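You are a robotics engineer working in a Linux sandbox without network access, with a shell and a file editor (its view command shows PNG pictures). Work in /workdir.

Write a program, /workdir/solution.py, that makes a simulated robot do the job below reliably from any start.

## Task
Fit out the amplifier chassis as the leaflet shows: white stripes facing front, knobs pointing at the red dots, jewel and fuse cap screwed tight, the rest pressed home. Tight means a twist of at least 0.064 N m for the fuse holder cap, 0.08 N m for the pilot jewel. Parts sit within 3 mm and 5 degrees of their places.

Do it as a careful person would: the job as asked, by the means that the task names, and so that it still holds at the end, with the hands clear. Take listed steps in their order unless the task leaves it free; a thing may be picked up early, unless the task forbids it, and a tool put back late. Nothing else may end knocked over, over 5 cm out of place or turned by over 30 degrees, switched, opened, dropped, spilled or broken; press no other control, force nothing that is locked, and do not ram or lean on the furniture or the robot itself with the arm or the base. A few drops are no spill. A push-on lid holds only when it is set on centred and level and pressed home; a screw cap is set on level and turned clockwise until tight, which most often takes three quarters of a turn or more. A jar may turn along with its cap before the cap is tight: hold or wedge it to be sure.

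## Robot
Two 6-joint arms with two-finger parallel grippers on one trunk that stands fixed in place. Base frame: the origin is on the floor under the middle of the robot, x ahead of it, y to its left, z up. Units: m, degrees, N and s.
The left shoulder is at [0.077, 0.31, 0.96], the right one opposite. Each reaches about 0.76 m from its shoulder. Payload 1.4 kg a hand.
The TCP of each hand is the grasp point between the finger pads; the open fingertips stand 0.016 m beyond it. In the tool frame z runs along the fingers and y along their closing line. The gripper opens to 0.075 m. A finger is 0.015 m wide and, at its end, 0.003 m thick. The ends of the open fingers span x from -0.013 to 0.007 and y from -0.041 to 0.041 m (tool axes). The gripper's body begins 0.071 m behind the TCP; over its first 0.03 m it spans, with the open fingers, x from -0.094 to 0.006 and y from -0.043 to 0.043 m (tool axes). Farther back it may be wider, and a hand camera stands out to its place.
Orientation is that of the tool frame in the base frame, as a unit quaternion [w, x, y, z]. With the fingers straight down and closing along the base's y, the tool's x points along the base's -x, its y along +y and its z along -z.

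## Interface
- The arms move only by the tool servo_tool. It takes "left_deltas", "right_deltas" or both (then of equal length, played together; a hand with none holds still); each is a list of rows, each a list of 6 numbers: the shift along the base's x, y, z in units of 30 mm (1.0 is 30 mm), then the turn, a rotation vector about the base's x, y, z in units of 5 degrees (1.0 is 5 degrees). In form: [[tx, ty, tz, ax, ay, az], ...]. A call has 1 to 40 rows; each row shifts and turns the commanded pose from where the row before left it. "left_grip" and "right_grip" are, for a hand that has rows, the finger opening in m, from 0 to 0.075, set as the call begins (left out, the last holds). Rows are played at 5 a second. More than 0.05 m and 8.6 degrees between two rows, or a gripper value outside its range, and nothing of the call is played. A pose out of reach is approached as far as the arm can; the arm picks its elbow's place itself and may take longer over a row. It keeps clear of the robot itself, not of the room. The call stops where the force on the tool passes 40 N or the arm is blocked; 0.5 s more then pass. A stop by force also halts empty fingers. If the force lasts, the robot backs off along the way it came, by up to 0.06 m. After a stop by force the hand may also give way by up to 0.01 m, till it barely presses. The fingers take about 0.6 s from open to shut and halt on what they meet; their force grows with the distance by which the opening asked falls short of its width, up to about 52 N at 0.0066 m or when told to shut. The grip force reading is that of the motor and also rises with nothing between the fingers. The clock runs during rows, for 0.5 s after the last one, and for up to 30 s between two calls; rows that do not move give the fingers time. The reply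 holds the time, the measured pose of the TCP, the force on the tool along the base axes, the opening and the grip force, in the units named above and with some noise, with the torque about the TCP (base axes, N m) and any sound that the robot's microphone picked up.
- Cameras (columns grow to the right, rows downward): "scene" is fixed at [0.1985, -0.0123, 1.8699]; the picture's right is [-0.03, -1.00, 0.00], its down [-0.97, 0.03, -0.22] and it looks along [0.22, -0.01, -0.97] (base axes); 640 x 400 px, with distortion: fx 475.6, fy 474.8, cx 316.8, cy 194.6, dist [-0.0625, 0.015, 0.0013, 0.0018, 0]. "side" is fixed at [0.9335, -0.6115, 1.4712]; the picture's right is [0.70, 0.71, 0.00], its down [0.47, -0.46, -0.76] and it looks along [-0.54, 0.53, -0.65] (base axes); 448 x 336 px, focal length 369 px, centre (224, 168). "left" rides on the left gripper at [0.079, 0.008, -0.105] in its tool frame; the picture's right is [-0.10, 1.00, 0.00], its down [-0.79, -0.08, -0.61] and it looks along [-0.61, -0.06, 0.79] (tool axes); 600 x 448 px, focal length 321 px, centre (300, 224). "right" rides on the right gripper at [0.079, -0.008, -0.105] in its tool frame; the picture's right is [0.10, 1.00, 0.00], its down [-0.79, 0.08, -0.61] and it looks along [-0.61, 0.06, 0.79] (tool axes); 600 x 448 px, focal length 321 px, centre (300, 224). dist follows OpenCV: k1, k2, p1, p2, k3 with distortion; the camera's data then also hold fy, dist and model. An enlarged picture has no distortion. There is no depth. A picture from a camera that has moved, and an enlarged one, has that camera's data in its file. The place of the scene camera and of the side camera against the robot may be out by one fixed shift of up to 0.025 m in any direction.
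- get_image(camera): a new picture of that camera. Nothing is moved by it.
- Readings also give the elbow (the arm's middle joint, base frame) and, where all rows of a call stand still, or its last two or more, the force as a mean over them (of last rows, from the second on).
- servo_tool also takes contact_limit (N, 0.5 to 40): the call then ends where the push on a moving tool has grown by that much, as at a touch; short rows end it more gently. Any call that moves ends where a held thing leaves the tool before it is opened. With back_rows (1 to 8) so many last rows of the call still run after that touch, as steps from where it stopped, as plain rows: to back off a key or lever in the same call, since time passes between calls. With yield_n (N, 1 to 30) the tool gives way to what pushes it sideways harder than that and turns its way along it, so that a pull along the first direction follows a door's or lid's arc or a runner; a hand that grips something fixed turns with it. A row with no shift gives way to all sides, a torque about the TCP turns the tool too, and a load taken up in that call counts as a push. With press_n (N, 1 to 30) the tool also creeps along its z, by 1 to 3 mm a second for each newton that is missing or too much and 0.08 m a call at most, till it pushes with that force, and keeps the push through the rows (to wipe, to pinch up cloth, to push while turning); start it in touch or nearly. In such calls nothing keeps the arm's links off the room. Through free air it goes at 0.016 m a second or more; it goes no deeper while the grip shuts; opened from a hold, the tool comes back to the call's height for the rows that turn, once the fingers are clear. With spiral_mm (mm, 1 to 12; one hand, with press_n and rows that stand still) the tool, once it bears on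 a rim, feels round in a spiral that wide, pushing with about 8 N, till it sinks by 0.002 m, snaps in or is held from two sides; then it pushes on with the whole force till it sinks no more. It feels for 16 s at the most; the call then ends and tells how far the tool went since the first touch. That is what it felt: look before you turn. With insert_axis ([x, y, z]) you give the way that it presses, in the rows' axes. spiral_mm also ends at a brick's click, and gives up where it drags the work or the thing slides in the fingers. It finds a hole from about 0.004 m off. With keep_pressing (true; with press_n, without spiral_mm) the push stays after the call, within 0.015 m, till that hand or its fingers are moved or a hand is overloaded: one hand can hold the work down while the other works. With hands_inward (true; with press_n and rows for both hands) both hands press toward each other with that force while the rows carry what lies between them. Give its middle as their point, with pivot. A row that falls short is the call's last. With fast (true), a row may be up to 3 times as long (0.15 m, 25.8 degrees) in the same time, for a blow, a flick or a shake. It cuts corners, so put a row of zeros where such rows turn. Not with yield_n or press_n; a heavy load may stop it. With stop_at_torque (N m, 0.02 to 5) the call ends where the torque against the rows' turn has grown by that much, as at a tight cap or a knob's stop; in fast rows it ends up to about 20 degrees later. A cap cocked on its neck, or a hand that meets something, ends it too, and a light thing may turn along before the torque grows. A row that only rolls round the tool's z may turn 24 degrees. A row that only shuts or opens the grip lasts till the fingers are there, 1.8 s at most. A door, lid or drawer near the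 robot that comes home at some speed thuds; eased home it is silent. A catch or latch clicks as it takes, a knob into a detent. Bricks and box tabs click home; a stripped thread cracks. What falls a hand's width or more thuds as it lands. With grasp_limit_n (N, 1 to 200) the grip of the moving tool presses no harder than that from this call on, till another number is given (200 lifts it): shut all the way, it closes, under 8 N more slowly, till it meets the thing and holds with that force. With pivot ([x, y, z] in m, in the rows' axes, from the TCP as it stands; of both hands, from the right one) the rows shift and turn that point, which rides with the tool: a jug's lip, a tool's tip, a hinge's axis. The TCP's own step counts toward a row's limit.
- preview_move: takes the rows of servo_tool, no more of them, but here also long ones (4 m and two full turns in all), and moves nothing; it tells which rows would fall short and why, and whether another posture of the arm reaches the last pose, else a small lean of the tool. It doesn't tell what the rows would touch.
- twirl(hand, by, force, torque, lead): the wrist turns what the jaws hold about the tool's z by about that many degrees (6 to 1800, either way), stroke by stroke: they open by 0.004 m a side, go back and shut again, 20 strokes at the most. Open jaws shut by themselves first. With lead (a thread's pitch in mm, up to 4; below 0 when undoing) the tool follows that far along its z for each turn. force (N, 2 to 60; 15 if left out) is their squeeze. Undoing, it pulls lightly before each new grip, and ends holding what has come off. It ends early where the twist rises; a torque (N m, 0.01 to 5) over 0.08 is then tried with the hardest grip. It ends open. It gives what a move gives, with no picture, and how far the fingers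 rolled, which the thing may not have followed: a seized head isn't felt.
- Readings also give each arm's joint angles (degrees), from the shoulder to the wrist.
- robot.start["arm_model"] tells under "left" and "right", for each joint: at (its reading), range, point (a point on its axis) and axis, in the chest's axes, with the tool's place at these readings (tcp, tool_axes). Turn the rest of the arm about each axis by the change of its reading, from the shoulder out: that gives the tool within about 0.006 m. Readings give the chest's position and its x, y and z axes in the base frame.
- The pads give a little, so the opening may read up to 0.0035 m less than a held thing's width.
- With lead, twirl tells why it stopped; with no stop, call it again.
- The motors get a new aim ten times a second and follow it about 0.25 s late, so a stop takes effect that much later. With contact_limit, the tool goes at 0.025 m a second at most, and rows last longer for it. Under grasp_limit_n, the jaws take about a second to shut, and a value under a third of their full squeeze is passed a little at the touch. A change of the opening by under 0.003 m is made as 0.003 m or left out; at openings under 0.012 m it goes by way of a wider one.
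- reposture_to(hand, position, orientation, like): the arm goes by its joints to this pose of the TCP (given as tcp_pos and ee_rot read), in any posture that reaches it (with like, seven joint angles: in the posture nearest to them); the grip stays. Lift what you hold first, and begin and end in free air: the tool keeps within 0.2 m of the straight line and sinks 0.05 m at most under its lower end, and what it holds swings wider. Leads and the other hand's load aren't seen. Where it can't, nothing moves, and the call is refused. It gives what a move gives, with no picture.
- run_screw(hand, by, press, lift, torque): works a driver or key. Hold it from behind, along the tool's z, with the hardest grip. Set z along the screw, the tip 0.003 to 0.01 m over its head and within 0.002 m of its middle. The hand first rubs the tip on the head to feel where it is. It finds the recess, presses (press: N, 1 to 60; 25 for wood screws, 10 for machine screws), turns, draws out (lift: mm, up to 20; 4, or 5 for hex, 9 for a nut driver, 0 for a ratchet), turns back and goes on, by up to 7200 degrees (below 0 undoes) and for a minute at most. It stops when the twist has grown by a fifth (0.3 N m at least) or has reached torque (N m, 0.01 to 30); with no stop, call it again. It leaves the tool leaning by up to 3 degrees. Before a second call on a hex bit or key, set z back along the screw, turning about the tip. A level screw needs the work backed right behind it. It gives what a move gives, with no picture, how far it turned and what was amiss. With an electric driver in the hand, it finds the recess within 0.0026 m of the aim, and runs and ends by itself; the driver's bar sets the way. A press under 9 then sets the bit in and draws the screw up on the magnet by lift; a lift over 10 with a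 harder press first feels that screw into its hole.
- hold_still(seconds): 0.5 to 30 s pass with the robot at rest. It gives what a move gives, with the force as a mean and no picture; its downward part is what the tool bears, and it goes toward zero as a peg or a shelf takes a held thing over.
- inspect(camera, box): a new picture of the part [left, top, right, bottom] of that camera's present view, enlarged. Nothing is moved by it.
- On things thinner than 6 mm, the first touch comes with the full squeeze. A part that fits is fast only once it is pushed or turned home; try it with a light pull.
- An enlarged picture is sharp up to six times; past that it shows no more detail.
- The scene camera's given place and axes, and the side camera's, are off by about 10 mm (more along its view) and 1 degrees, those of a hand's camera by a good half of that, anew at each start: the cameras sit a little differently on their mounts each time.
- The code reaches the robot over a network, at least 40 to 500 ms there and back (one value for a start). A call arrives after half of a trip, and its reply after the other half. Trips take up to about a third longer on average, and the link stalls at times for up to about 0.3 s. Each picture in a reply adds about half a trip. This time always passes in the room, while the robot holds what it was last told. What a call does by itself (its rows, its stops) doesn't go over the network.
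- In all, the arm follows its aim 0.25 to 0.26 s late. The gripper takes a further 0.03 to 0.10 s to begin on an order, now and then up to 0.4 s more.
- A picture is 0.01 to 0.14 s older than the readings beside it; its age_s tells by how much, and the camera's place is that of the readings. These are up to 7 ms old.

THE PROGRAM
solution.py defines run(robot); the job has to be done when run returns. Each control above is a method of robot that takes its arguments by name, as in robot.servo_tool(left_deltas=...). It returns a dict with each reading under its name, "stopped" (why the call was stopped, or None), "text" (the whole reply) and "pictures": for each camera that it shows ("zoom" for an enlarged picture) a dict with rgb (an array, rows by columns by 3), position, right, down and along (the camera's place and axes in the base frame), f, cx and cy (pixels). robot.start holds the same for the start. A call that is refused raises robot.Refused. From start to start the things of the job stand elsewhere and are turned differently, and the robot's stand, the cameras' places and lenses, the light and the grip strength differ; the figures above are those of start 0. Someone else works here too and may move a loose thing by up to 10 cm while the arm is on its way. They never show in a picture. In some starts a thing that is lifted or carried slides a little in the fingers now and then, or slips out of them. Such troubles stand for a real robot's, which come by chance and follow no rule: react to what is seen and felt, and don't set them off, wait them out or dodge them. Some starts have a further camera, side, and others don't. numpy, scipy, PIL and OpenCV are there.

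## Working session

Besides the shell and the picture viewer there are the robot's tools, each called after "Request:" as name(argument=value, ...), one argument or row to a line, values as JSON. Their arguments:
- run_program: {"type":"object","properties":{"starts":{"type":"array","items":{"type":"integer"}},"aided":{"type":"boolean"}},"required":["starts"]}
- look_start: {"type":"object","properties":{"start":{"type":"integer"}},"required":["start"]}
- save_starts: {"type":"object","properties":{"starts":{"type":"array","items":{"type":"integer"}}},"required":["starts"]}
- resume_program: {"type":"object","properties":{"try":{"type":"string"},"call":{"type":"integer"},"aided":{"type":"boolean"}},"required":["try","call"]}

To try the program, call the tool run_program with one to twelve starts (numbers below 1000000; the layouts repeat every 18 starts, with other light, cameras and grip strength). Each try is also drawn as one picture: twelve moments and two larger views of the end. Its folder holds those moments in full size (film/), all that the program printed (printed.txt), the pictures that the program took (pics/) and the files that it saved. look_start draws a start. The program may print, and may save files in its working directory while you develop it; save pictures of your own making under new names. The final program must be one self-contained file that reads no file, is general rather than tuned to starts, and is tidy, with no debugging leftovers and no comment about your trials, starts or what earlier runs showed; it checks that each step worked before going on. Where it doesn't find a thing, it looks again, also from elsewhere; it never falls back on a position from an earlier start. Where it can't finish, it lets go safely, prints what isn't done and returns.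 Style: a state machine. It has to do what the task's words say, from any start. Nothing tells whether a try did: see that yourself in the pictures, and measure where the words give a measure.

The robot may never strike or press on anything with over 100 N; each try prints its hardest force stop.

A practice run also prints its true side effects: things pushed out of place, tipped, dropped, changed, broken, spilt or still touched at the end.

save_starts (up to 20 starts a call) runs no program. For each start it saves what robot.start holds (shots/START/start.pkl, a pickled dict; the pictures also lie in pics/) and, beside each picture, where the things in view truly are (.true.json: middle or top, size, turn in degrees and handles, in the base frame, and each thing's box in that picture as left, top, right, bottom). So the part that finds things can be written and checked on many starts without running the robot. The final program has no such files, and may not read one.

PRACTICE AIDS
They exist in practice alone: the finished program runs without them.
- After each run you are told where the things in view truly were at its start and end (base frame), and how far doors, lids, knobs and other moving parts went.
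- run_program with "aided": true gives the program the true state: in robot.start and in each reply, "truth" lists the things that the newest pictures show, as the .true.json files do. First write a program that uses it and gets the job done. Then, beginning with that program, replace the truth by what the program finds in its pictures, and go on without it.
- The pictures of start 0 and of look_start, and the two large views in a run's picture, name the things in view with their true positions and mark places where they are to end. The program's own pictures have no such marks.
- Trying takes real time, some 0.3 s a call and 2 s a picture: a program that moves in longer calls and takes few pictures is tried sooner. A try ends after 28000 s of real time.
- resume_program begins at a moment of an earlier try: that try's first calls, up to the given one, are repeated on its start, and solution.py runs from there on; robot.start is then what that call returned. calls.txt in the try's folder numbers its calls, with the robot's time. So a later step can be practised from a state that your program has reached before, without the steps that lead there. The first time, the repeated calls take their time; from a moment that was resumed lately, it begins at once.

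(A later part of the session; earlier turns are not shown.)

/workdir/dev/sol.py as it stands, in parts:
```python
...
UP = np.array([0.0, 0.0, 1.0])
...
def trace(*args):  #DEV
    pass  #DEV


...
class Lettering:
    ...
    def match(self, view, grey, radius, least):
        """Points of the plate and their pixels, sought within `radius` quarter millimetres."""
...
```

Request:
run_program(
  starts=[49,52,54,68,42,48],
  aided=true,
)

```text
start 49: the program ran to its end; ended at 3755 s after 2133 calls; force stops 0; side effects: ta power1 broken; picture: runs/033_start49/film.png
truly, at the start (base frame, m): mains fuse middle [0.463, -0.195, 0.761], turned -90.0 degrees; rectifier tube middle [0.451, 0.47, 0.758], turned -4.0 degrees; power tube middle [0.665, 0.356, 0.755], turned -175.0 degrees; power tube middle [0.508, 0.311, 0.791], turned -87.0 degrees; preamp tube middle [0.367, 0.465, 0.75], turned 151.0 degrees; preamp tube middle [0.416, 0.351, 0.779], turned -87.0 degrees; preamp tube middle [0.325, 0.303, 0.75], turned -141.0 degrees; tube shield middle [0.649, -0.26, 0.754], turned -87.0 degrees; tube shield middle [0.659, -0.185, 0.754], turned -74.0 degrees; tube shield middle [0.574, -0.324, 0.77], turned 132.0 degrees; can capacitor middle [0.503, 0.401, 0.786], turned -87.0 degrees; pilot bulb middle [0.463, -0.275, 0.76], turned -90.0 degrees; fuse holder cap middle [0.403, -0.215, 0.766], turned -90.0 degrees; pilot jewel middle [0.403, -0.3, 0.772], turned -90.0 degrees; pointer knob middle [0.525, -0.195, 0.765], turned -90.0 degrees; pointer knob middle [0.506, -0.248, 0.765], turned 6.0 degrees
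truly, at the end (base frame, m): mains fuse middle [0.537, 0.185, 0.801], turned -75.0 degrees; rectifier tube middle [0.645, 0.1, 0.854], turned -91.0 degrees; power tube middle [0.645, -0.024, 0.844], turned -90.0 degrees; power tube middle [-18.406, -7.79, -59.967], turned -130.0 degrees; preamp tube middle [0.583, 0.007, 0.829], turned 143.0 degrees; preamp tube middle [0.583, 0.07, 0.829], turned -42.0 degrees; preamp tube middle [0.583, -0.056, 0.829], turned -174.0 degrees; tube shield middle [0.583, 0.07, 0.83], turned 170.0 degrees; tube shield middle [0.583, 0.007, 0.83], turned 16.0 degrees; tube shield middle [0.583, -0.056, 0.83], turned -54.0 degrees; can capacitor middle [0.572, 0.175, 0.84], turned -90.0 degrees; pilot bulb middle [0.523, 0.125, 0.812], turned 54.0 degrees; fuse holder cap middle [0.517, 0.2, 0.812], turned 19.0 degrees; pilot jewel middle [0.523, 0.125, 0.818], turned -8.0 degrees; pointer knob middle [0.522, 0.061, 0.807], turned 115.0 degrees; pointer knob middle [0.407, -0.003, 0.748], turned 11.0 degrees

start 52: the program ran to its end; ended at 3150 s after 1916 calls; force stops 0; side effects: ta rectifier on the floor; picture: runs/033_start52/film.png
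truly, at the start (base frame, m): mains fuse middle [0.463, -0.195, 0.761], turned -90.0 degrees; rectifier tube middle [0.576, 0.489, 0.758], turned 22.0 degrees; power tube middle [0.707, 0.327, 0.755], turned 37.0 degrees; power tube middle [0.499, 0.308, 0.791], turned -90.0 degrees; preamp tube middle [0.439, 0.468, 0.75], turned 71.0 degrees; preamp tube middle [0.382, 0.468, 0.75], turned 55.0 degrees; preamp tube middle [0.409, 0.293, 0.779], turned -90.0 degrees; tube shield middle [0.682, -0.266, 0.754], turned 114.0 degrees; tube shield middle [0.593, -0.222, 0.77], turned 4.0 degrees; tube shield middle [0.579, -0.333, 0.769], turned 130.0 degrees; can capacitor middle [0.499, 0.398, 0.786], turned -90.0 degrees; pilot bulb middle [0.463, -0.275, 0.76], turned -90.0 degrees; fuse holder cap middle [0.403, -0.215, 0.766], turned -90.0 degrees; pilot jewel middle [0.403, -0.3, 0.772], turned -90.0 degrees; pointer knob middle [0.525, -0.195, 0.765], turned -90.0 degrees; pointer knob middle [0.525, -0.255, 0.765], turned -90.0 degrees
truly, at the end (base frame, m): mains fuse middle [0.546, -0.011, 0.801], turned -68.0 degrees; rectifier tube middle [0.41, 0.461, 0.019], turned -135.0 degrees; power tube middle [0.861, 0.456, 0.756], turned -103.0 degrees; power tube middle [0.645, 0.038, 0.844], turned -91.0 degrees; preamp tube middle [0.583, 0.007, 0.829], turned -97.0 degrees; preamp tube middle [0.583, -0.056, 0.829], turned -81.0 degrees; preamp tube middle [0.583, 0.07, 0.829], turned 24.0 degrees; tube shield middle [0.583, -0.056, 0.83], turned -130.0 degrees; tube shield middle [0.583, 0.07, 0.83], turned 174.0 degrees; tube shield middle [0.583, 0.007, 0.83], turned 126.0 degrees; can capacitor middle [0.604, 0.139, 0.818], turned -142.0 degrees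; pilot bulb middle [0.523, 0.125, 0.812], turned 54.0 degrees; fuse holder cap middle [0.517, 0.2, 0.812], turned -107.0 degrees; pilot jewel middle [0.523, 0.125, 0.818], turned 16.0 degrees; pointer knob middle [0.411, -0.054, 0.748], turned 42.0 degrees; pointer knob middle [0.525, -0.024, 0.81], turned -91.0 degrees

start 54: the program ran to its end; ended at 4263 s after 2831 calls; force stops 0; side effects: none; picture: runs/033_start54/film.png
truly, at the start (base frame, m): mains fuse middle [0.463, -0.195, 0.761], turned -90.0 degrees; rectifier tube middle [0.415, 0.473, 0.758], turned -171.0 degrees; power tube middle [0.681, 0.33, 0.755], turned -14.0 degrees; power tube middle [0.503, 0.31, 0.791], turned -90.0 degrees; preamp tube middle [0.413, 0.415, 0.779], turned -90.0 degrees; preamp tube middle [0.339, 0.452, 0.75], turned 62.0 degrees; preamp tube middle [0.636, 0.457, 0.75], turned 100.0 degrees; tube shield middle [0.597, -0.23, 0.77], turned -65.0 degrees; tube shield middle [0.695, -0.286, 0.754], turned 127.0 degrees; tube shield middle [0.472, -0.409, 0.754], turned 22.0 degrees; can capacitor middle [0.503, 0.4, 0.786], turned -90.0 degrees; pilot bulb middle [0.463, -0.275, 0.76], turned -90.0 degrees; fuse holder cap middle [0.388, -0.233, 0.766], turned 76.0 degrees; pilot jewel middle [0.403, -0.3, 0.772], turned -90.0 degrees; pointer knob middle [0.525, -0.195, 0.765], turned -90.0 degrees; pointer knob middle [0.525, -0.255, 0.765], turned -90.0 degrees
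truly, at the end (base frame, m): rectifier tube middle [0.645, 0.1, 0.854], turned -90.0 degrees; power tube middle [0.645, -0.024, 0.844], turned -90.0 degrees; power tube middle [0.645, 0.038, 0.844], turned -90.0 degrees; preamp tube middle [0.583, 0.07, 0.829], turned -79.0 degrees; preamp tube middle [0.67, 0.134, 0.808], turned -87.0 degrees; preamp tube middle [0.583, 0.007, 0.829], turned -101.0 degrees; tube shield middle [0.583, 0.07, 0.83], turned 112.0 degrees; tube shield middle [0.583, 0.007, 0.83], turned -168.0 degrees; tube shield middle [0.374, -0.05, 0.771], turned 63.0 degrees; can capacitor middle [0.58, 0.129, 0.816], turned 53.0 degrees; fuse holder cap middle [0.517, 0.2, 0.812], turned -98.0 degrees; pilot jewel middle [0.523, 0.125, 0.818], turned -57.0 degrees; pointer knob middle [0.377, 0.049, 0.748], turned 86.0 degrees; pointer knob middle [0.422, 0.001, 0.752], turned 27.0 degrees; pointer knob middle [0.402, -0.014, 0.748], turned 8.0 degrees

start 68: the program crashed; ended at 3232 s after 1583 calls; force stops 0; side effects: ta shield0 is still touched; picture: runs/033_start68/film.png
truly, at the start (base frame, m): mains fuse middle [0.463, -0.195, 0.761], turned -90.0 degrees; rectifier tube middle [0.395, 0.481, 0.758], turned -10.0 degrees; power tube middle [0.648, 0.305, 0.755], turned 165.0 degrees; power tube middle [0.483, 0.297, 0.791], turned -90.0 degrees; preamp tube middle [0.573, 0.464, 0.75], turned 179.0 degrees; preamp tube middle [0.394, 0.342, 0.779], turned -90.0 degrees; preamp tube middle [0.393, 0.282, 0.779], turned -90.0 degrees; tube shield middle [0.652, -0.255, 0.753], turned -30.0 degrees; tube shield middle [0.595, -0.208, 0.77], turned 103.0 degrees; tube shield middle [0.637, -0.333, 0.768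], turned -77.0 degrees; can capacitor middle [0.484, 0.387, 0.786], turned -90.0 degrees; pilot bulb middle [0.463, -0.275, 0.76], turned -90.0 degrees; fuse holder cap middle [0.403, -0.215, 0.766], turned -90.0 degrees; pilot jewel middle [0.403, -0.3, 0.772], turned -90.0 degrees; pointer knob middle [0.525, -0.195, 0.765], turned -90.0 degrees; pointer knob middle [0.525, -0.255, 0.765], turned -90.0 degrees
truly, at the end (base frame, m): rectifier tube middle [0.645, 0.1, 0.854], turned -91.0 degrees; power tube middle [0.645, -0.024, 0.844], turned -93.0 degrees; power tube middle [0.717, 0.009, 0.782], turned -176.0 degrees; preamp tube middle [0.811, 0.321, 0.751], turned -63.0 degrees; preamp tube middle [0.394, 0.343, 0.779], turned -90.0 degrees; preamp tube middle [0.583, 0.07, 0.829], turned -62.0 degrees; tube shield middle [0.377, 0.15, 0.776], turned 150.0 degrees; tube shield middle [0.525, -0.019, 0.829], turned 147.0 degrees; tube shield middle [0.336, 0.018, 0.753], turned -48.0 degrees; can capacitor middle [0.484, 0.387, 0.786], turned -90.0 degrees; fuse holder cap middle [0.372, -0.27, 0.766], turned -93.0 degrees; pilot jewel middle [0.403, -0.3, 0.772], turned -90.0 degrees; pointer knob middle [0.525, -0.195, 0.765], turned -90.0 degrees; pointer knob middle [0.525, -0.255, 0.765], turned -90.0 degrees; pointer knob middle [0.525, -0.315, 0.765], turned -90.0 degrees; tube board middle [0.469, 0.342, 0.749], turned -90.0 degrees
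Traceback (most recent call last):
  File "solution.py", line 2486, in run
    try: job.run()
         ~~~~~~~^^
  File "solution.py", line 2530, in _run2
    _run(self)
    ~~~~^^^^^^
  File "solution.py", line 2017, in run
    self.finish()
    ~~~~~~~~~~~^^
  File "solution.py", line 2538, in <lambda>
    Job.finish=lambda self:(globals().__setitem__('_p',print),globals().__setitem__('print',lambda *a:None),_finish(self),globals().__setitem__('print',_p))
                                                                                                            ~~~~~~~^^^^^^
  File "solution.py", line 2425, in finish
    state = state()
  File "solution.py", line 2275, in put_down
    hold.arm.approach(target @ hold.tool, -UP, (.02, .011, .004, 0, -.002))
    ~~~~~~~~~~~~~~~~~^^^^^^^^^^^^^^^^^^^^^^^^^^^^^^^^^^^^^^^^^^^^^^^^^^^^^^
  File "solution.py", line 1283, in approach
    trace(f"    approach {distance / MM:.0f} off", (gap(station, self.tool) / np.repeat([MM, DEG], 3)).round(1))  #DEV
    ~~~~~^^^^^^^^^^^^^^^^^^^^^^^^^^^^^^^^^^^^^^^^^^^^^^^^^^^^^^^^^^^^^^^^^^^^^^^^^^^^^^^^^^^^^^^^^^^^^^^^^^^^^^^
  File "solution.py", line 2448, in trace
    print(*a,file=_T,flush=True)
    ~~~~~^^^^^^^^^^^^^^^^^^^^^^^
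TypeError: <lambda>.<locals>.<lambda>() got an unexpected keyword argument 'file'

During handling of the above exception, another exception occurred:

Traceback (most recent call last):
  File "solution.py", line 2488, in run
    import traceback; trace(traceback.format_exc()); print(traceback.format_exc()[-400:])
                      ~~~~~^^^^^^^^^^^^^^^^^^^^^^^^
  File "solution.py", line 2448, in trace
    print(*a,file=_T,flush=True)
    ~~~~~^^^^^^^^^^^^^^^^^^^^^^^
TypeError: <lambda>.<locals>.<lambda>() got an unexpected keyword argument 'file'

start 42: the program ran to its end; ended at 2910 s after 1876 calls; force stops 0; side effects: none; picture: runs/033_start42/film.png
truly, at the start (base frame, m): mains fuse middle [0.463, -0.145, 0.761], turned -90.0 degrees; rectifier tube middle [0.585, 0.529, 0.758], turned 179.0 degrees; power tube middle [0.682, 0.386, 0.755], turned 87.0 degrees; power tube middle [0.489, 0.357, 0.791], turned -91.0 degrees; preamp tube middle [0.398, 0.511, 0.75], turned -4.0 degrees; preamp tube middle [0.482, 0.516, 0.75], turned 147.0 degrees; preamp tube middle [0.32, 0.346, 0.75], turned 162.0 degrees; tube shield middle [0.636, -0.146, 0.766], turned -1.0 degrees; tube shield middle [0.585, -0.219, 0.77], turned -141.0 degrees; tube shield middle [0.499, -0.32, 0.754], turned 178.0 degrees; can capacitor middle [0.491, 0.447, 0.786], turned -91.0 degrees; pilot bulb middle [0.463, -0.225, 0.76], turned -90.0 degrees; fuse holder cap middle [0.403, -0.165, 0.766], turned -90.0 degrees; pilot jewel middle [0.403, -0.25, 0.772], turned -90.0 degrees; pointer knob middle [0.529, -0.158, 0.765], turned -31.0 degrees; pointer knob middle [0.525, -0.205, 0.765], turned -90.0 degrees
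truly, at the end (base frame, m): rectifier tube middle [0.645, 0.15, 0.854], turned -90.0 degrees; power tube middle [0.645, 0.026, 0.844], turned -91.0 degrees; power tube middle [0.645, 0.088, 0.844], turned -91.0 degrees; preamp tube middle [0.583, -0.006, 0.829], turned -145.0 degrees; preamp tube middle [0.583, 0.057, 0.829], turned -57.0 degrees; preamp tube middle [0.583, 0.12, 0.829], turned 151.0 degrees; tube shield middle [0.583, -0.006, 0.83], turned -122.0 degrees; tube shield middle [0.583, 0.12, 0.83], turned 104.0 degrees; tube shield middle [0.583, 0.057, 0.83], turned -15.0 degrees; can capacitor middle [0.573, 0.225, 0.839], turned -92.0 degrees; fuse holder cap middle [0.518, 0.248, 0.818], turned 12.0 degrees; pilot jewel middle [0.523, 0.175, 0.818], turned -37.0 degrees; pointer knob middle [0.525, -0.036, 0.81], turned -90.0 degrees; pointer knob middle [0.525, 0.026, 0.81], turned -90.0 degrees; pointer knob middle [0.526, 0.088, 0.81], turned -89.0 degrees

start 48: the program ran to its end; ended at 3876 s after 2581 calls; force stops 1, the hardest at 40 N; side effects: ta preamp2 broken; picture: runs/033_start48/film.png
truly, at the start (base frame, m): rectifier tube middle [0.568, 0.299, 0.801], turned -89.0 degrees; power tube middle [0.68, 0.229, 0.755], turned -6.0 degrees; power tube middle [0.49, 0.207, 0.791], turned -89.0 degrees; preamp tube middle [0.502, 0.379, 0.75], turned 45.0 degrees; preamp tube middle [0.392, 0.378, 0.75], turned -27.0 degrees; preamp tube middle [0.322, 0.253, 0.75], turned 77.0 degrees; tube shield middle [0.683, -0.355, 0.754], turned 135.0 degrees; tube shield middle [0.605, -0.346, 0.77], turned -168.0 degrees; tube shield middle [0.342, -0.295, 0.77], turned -171.0 degrees; can capacitor middle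 [0.488, 0.297, 0.786], turned -89.0 degrees; pilot bulb middle [0.453, -0.377, 0.76], turned -88.0 degrees; fuse holder cap middle [0.391, -0.319, 0.766], turned -88.0 degrees; pilot jewel middle [0.393, -0.404, 0.772], turned -88.0 degrees; pointer knob middle [0.513, -0.295, 0.765], turned -88.0 degrees; pointer knob middle [0.514, -0.355, 0.765], turned -88.0 degrees; pointer knob middle [0.507, -0.425, 0.765], turned 14.0 degrees
truly, at the end (base frame, m): rectifier tube middle [0.645, 0.0, 0.854], turned -90.0 degrees; power tube middle [0.645, -0.124, 0.844], turned -90.0 degrees; power tube middle [0.701, -0.07, 0.756], turned 10.0 degrees; preamp tube middle [0.583, -0.093, 0.829], turned -85.0 degrees; preamp tube middle [0.583, -0.03, 0.829], turned -77.0 degrees; preamp tube middle [-21.403, -7.91, -60.011], turned 172.0 degrees; tube shield middle [0.41, -0.152, 0.771], turned -176.0 degrees; tube shield middle [0.583, -0.093, 0.83], turned 105.0 degrees; tube shield middle [0.583, -0.03, 0.83], turned -134.0 degrees; can capacitor middle [0.573, 0.075, 0.839], turned -89.0 degrees; pilot bulb middle [0.523, 0.025, 0.812], turned 148.0 degrees; fuse holder cap middle [0.517, 0.1, 0.812], turned -62.0 degrees; pilot jewel middle [0.523, 0.025, 0.818], turned -91.0 degrees; pointer knob middle [0.52, -0.125, 0.81], turned 102.0 degrees; pointer knob middle [0.525, -0.062, 0.81], turned -90.0 degrees; pointer knob middle [0.525, -0.186, 0.81], turned -91.0 degrees
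```

```bash
cd /workdir; cat > dev/dropsum.py <<'E'
import sys,re,glob
for f in sorted(glob.glob(f'/workdir/runs/{sys.argv[1]}_start*/trace.txt')):
    print('##',f.split('/')[-2]); cur=None; out=[]
    def flush(res):
        global cur
        if cur: print(f"{cur['s']} | {cur['t']:.0f}s look{cur['look']} !!{cur['tr']} {res}")
        cur=None
    t=0
    for l in open(f):
        if l.startswith('=='): t=float(l.split('t=')[1])
        if l.startswith('SLIP'):
            flush('(next slip)')
            m=re.match(r'SLIP (.*?) \[(.*?)\] \[(.*?)\] # (\d+)',l); cur=dict(s=f"{m[1].split()[0][:5]:5}{m[1].split()[-1][:4]:5}#{m[4]:5}{[int(float(x)) for x in m[2].split()]} az{float(m[3].split()[2]):.1f}",t0=t,t=0,look=0,tr=0)
        if cur:
            cur['t']=t-cur['t0']; cur['look']+=l.startswith('== look'); cur['tr']+=l.startswith('!!')
            if l.startswith('== tick_off'): flush('ok')
        if l.startswith('GAVE UP'):
            if cur: flush('FAIL '+l.strip()[8:150])
            else: print('   ',l.strip()[:110])
E
python3 dev/dropsum.py 033 | sed 's/\.0\([],]\)/\1/g' | cut -c1-190
```

```text
## 033_start42
rectitube #69   [-8, 428, 50] az0.0 | 176s look0 !!1 ok
powertube #214  [59, -11, 78] az1.0 | 70s look0 !!1 ok
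powertube #313  [-212, 98, -23] az-0.0 | 182s look0 !!1 ok
preamtube #458  [-35, 244, 82] az0.5 | 33s look0 !!1 (next slip)
preamtube #484  [-14, 74, 151] az1.0 | 90s look0 !!1 ok
preamtube #617  [-198, -84, 18] az-0.0 | 75s look0 !!1 ok
tube shie #684  [0, -310, 40] az-0.0 | 90s look0 !!1 ok
tube shie #784  [-132, -111, 52] az0.5 | 107s look0 !!1 ok
tube shie #875  [12, -247, 225] az-0.3 | 119s look0 !!1 ok
pilotbulb #976  [-124, -322, 100] az1.0 | 111s look0 !!1 ok
mainsfuse #1064 [-68, 149, 49] az1.0 | 266s look0 !!1 FAIL mains fuse [([-22, 206, -55], 90)] # 1247
can  capa #1267 [-14, 127, 71] az1.0 | 194s look0 !!0 ok
pilotjewe #1421 [-65, 75, 44] az1.0 | 136s look0 !!1 ok
fuse cap  #1505 [-68, 150, 43] az1.0 | 439s look14 !!1 FAIL fuse holder cap [([-67, 148, 20], 180)] # 1704
pointknob #1724 [-61, -11, 47] az1.0 | 46s look0 !!1 ok
pointknob #1776 [-62, -75, 44] az1.0 | 55s look0 !!1 ok
pointknob #1840 [-62, -137, 46] az1.0 | 45s look0 !!1 ok
## 033_start48
rectitube #70   [33, 244, 114] az1.0 | 134s look0 !!1 ok
powertube #187  [49, -12, 139] az1.0 | 226s look18 !!1 FAIL power tube [([46, 282, -42], 92), ([116, -20, -42], 92)] # 295
powertube #335  [-149, 129, 42] az-0.1 | 96s look0 !!1 ok
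preamtube #426  [0, 18, 126] az1.0 | 67s look0 !!1 (next slip)
preamtube #490  [-211, -1, -26] az0.0 | 81s look0 !!1 ok
preamtube #590  [-27, -9, 324] az1.0 | 191s look9 !!1 FAIL preamp tube [([-2, -43, 31], 0), ([-2, 20, 31], 0), ([-21988, -7860, -60809], 121)] # 698
tube shie #719  [-240, -238, 7] az0.1 | 65s look0 !!1 ok
tube shie #788  [-3, -45, 109] az1.0 | 80s look3 !!1 (next slip)
tube shie #834  [-2, -45, 109] az1.0 | 159s look0 !!1 ok
    GAVE UP tube shield [([-8, -108, 40], 2), ([-2, -43, 32], 0), ([-2, 20, 32], 0)] # 1426
pilotbulb #1446 [-62, 75, 47] az1.0 | 79s look0 !!1 ok
mainsfuse #1520 [-67, 149, 52] az1.0 | 113s look0 !!1 ok
can  capa #1614 [-17, 127, 71] az1.0 | 254s look0 !!3 ok
pilotjewe #1831 [-63, 75, 48] az1.0 | 145s look0 !!1 ok
fuse cap  #1922 [-67, 150, 47] az1.0 | 354s look0 !!2 ok
pointknob #2189 [-57, -124, 76] az1.0 | 31s look0 !!1 (next slip)
pointknob #2215 [-62, -16, 47] az1.0 | 64s look0 !!2 ok
pointknob #2288 [-163, -29, 21] az1.0 | 334s look3 !!1 FAIL pointer knob [([-65, -75, 12], 0), ([-60, -12, 12], 0), ([-172, -67, -50], 108)] # 2469
## 033_start49
rectitube #67   [-140, 417, 9] az-0.0 | 147s look0 !!1 ok
powertube #185  [16, 13, 256] az1.0 | 78s look0 !!1 (next slip)
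powertube #237  [-111, 39, 58] az0.6 | 236s look0 !!4 FAIL power tube [([54, -11, 78], 1), ([-18991, -7840, -60765], 7)] # 385
preamtube #483  [-4, 22, 59] az1.0 | 49s look0 !!1 (next slip)
preamtube #520  [-216, 418, 9] az0.0 | 110s look0 !!2 ok
preamtube #613  [-38, 50, 108] az0.9 | 141s look0 !!3 ok
tube shie #795  [-174, -112, 124] az1.0 | 40s look0 !!1 (next slip)
tube shie #819  [-6, 19, 128] az1.0 | 44s look0 !!1 ok
tube shie #890  [-109, -15, 41] az0.7 | 119s look0 !!1 ok
pilotbulb #1056 [-62, 74, 46] az1.0 | 176s look0 !!4 ok
mainsfuse #1196 [-70, 149, 45] az1.0 | 180s look0 !!6 FAIL mains fuse [([-48, 136, 3], 90)] # 1319
can  capa #1336 [-84, 351, 16] az1.0 | 122s look0 !!0 ok
pilotjewe #1430 [-68, 70, 109] az1.0 | 258s look0 !!2 ok
fuse cap  #1590 [-67, 152, 43] az1.0 | 228s look0 !!1 ok
pointknob #1731 [-76, -19, 151] az1.0 | 220s look14 !!1 (next slip)
pointknob #1824 [-62, -11, 46] az1.0 | 24s look0 !!1 FAIL pointer knob [([-63, 11, 9], 108), ([-80, -297, -33], 0)] # 1850
pointknob #1869 [-81, -301, -2] az1.0 | 307s look16 !!1 FAIL pointer knob [([-63, 11, 9], 108), ([-178, -53, -50], 108)] # 2000
    GAVE UP pointer knob [([-63, 11, 9], 108), ([-178, -53, -50], 108)] # 2132
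## 033_start52
rectitube #95   [-125, -23, 78] az0.5 | 196s look18 !!1 FAIL rectifier tube [([-175, 411, -779], 90)] # 183
powertube #202  [59, -12, 79] az1.0 | 105s look0 !!2 ok
powertube #297  [187, 316, 291] az-0.1 | 238s look19 !!1 FAIL power tube [([276, 406, -42], 92), ([60, -12, 46], 0)] # 395
preamtube #416  [0, 24, 61] az1.0 | 93s look0 !!1 ok
preamtube #495  [-53, 233, 80] az0.7 | 47s look0 !!1 (next slip)
preamtube #545  [-209, -52, -26] az0.0 | 81s look0 !!1 ok
tube shie #686  [-1, 20, 108] az1.0 | 40s look0 !!1 ok
tube shie #731  [-10, -385, 1] az-0.0 | 100s look0 !!1 ok
tube shie #831  [-5, -209, 119] az0.3 | 136s look0 !!1 ok
pilotbulb #945  [-62, 77, 47] az1.0 | 208s look0 !!4 ok
mainsfuse #1122 [-51, -73, 88] az1.0 | 212s look12 !!1 FAIL mains fuse [([-52, -69, 16], 0)] # 1227
can  capa #1245 [-14, 127, 70] az1.0 | 191s look14 !!2 FAIL can capacitor [([19, 89, 20], 94)] # 1356
pilotjewe #1375 [-62, 73, 46] az1.0 | 124s look0 !!1 ok
fuse cap  #1454 [-69, 151, 61] az1.0 | 247s look0 !!1 ok
pointknob #1619 [-34, -221, 44] az1.0 | 31s look0 !!1 (next slip)
pointknob #1642 [-66, -357, -1] az1.0 | 67s look0 !!1 ok
pointknob #1712 [-60, -74, 46] az1.0 | 82s look0 !!1 ok
    GAVE UP pointer knob [([-174, -104, -50], 108), ([-60, -74, 12], 0)] # 1915
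## 033_start54
rectitube #67   [-117, 261, 77] az0.1 | 100s look0 !!1 ok
powertube #158  [17, 98, 215] az1.0 | 118s look0 !!1 ok
powertube #262  [47, 232, 141] az-0.6 | 186s look0 !!1 ok
preamtube #418  [-1, 21, 61] az1.0 | 47s look0 !!1 ok
preamtube #471  [0, 84, 110] az1.0 | 33s look0 !!1 (next slip)
preamtube #497  [56, 409, 49] az-0.0 | 110s look0 !!1 ok
    GAVE UP preamp tube [([-2, 20, 31], 0), ([56, 80, 10], 90), ([-2, -43, 31], 0)] # 785
tube shie #833  [-132, -85, 44] az1.0 | 74s look0 !!1 ok
tube shie #906  [14, -215, 94] az0.7 | 32s look0 !!1 (next slip)
tube shie #930  [1, -43, 108] az1.0 | 53s look0 !!1 ok
    GAVE UP tube shield [([-2, 20, 32], 0), ([-2, -43, 32], 0), ([-211, -100, -27], 0)] # 1559
pilotbulb #1579 [-85, -284, 16] az1.0 | 58s look0 !!1 ok
mainsfuse #1642 [-71, 148, 46] az1.0 | 162s look0 !!7 FAIL mains fuse [([-68, 149, 4], 0)] # 1787
can  capa #1807 [-15, 130, 71] az1.0 | 226s look19 !!1 FAIL can capacitor [([4, 114, 45], 37)] # 1909
pilotjewe #1927 [-44, -74, 108] az1.0 | 236s look0 !!1 ok
fuse cap  #2077 [-67, 150, 43] az1.0 | 341s look0 !!2 ok
pointknob #2297 [-61, -16, 46] az1.0 | 46s look0 !!1 (next slip)
pointknob #2333 [-32, -184, 49] az1.0 | 31s look0 !!1 (next slip)
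pointknob #2357 [-62, -13, 47] az1.0 | 175s look4 !!1 FAIL pointer knob [([-48, -20, 12], 47), ([-22, -192, -49], 180)] # 2456
    GAVE UP pointer knob [([-208, -1, -50], 108), ([-140, -8, -50], 108)] # 2644
    GAVE UP pointer knob [([-208, -1, -50], 108), ([-163, -49, -46], 59)] # 2830
## 033_start68
rectitube #71   [-216, -46, 99] az-0.0 | 173s look0 !!1 ok
powertube #188  [59, -10, 78] az1.0 | 232s look10 !!1 (next slip)
powertube #277  [-134, 16, 48] az-0.0 | 62s look4 !!1 FAIL power tube [([-243, -65, -42], 92), ([132, -41, -16], 152)] # 309
preamtube #514  [-3, 21, 60] az1.0 | 54s look0 !!1 ok
preamtube #626  [55, 217, 104] az0.5 | 168s look7 !!1 FAIL preamp tube [([226, 271, -47], 90), ([-191, 293, -19], 0), ([-2, 20, 31], 0)] # 704
    GAVE UP preamp tube [([226, 271, -47], 90), ([-191, 293, -19], 0), ([-2, 20, 31], 0)] # 838
tube shie #884  [-210, 3, 37] az0.0 | 278s look15 !!1 FAIL tube shield [([67, -305, -45], 90), ([-209, -98, -45], 90), ([-248, -33, -44], 90)] # 998
tube shie #1015 [-62, -65, 70] az0.9 | 297s look18 !!1 FAIL tube shield [([67, -305, -45], 90), ([-61, -71, 31], 0), ([-248, -33, -44], 90)] # 1130
```

```bash
cd /workdir; ls; ls src dev | head -100; wc -l src/*
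```

```text
dev
pics
runs
shots
solution.py
src
start0
dev:
004_start0.loc
004_start4.loc
ang.py
b0.py
base0.py
bench.pkl
bench_new.pkl
bench_old.pkl
build.py
cal0.py
cal1.py
cal2.py
cmpb.py
data.py
dr.py
drops.py
dropsum.py
e1.py
e2.py
e3.py
e4.py
e5.py
ed.py
f0.py
f1.py
f2.py
f3.py
f4.py
f5.py
f6.py
f7.py
fits0.pkl
fr0.py
fr1.py
fr2.py
g0.py
g1.py
geo0.py
geo1.py
ink_a.npy
ink_b.npy
jac.py
k0.py
k1.py
kin0.py
kn.py
kn2.py
ld.py
loc0.py
log.py
m_cal.py
m_cal2.py
m_cal3.py
m_survey.py
mock.out
mock.py
mont.py
only.py
ortho0.py
ortho_a.npy
ortho_b.npy
p0.py
p1.py
plot.py
q1.py
re1.py
rec.py
s0.py
sh.py
sh2.pkl
sh2.py
sh3.py
sol.py
src_031
st0.py
st1.py
st2.py
st3.py
st4.py
stats.pkl
t0.py
t1.py
t2.py
t3.py
tmpl0.py
tmpl1.py
tr.sh
v
v1.py
v2.py
v3.py
warp.npy
x1.py
x10.py
x11.py
x12.py
x13.py
x14.py
x15.py
   120 src/00_head.py
   136 src/10_kin.py
   209 src/20_view.py
   108 src/30_room.py
   163 src/40_parts.py
   292 src/45_sight.py
   313 src/50_robot.py
   230 src/55_bench.py
   172 src/58_hold.py
   198 src/60_plan.py
   464 src/70_job.py
  2405 total
```

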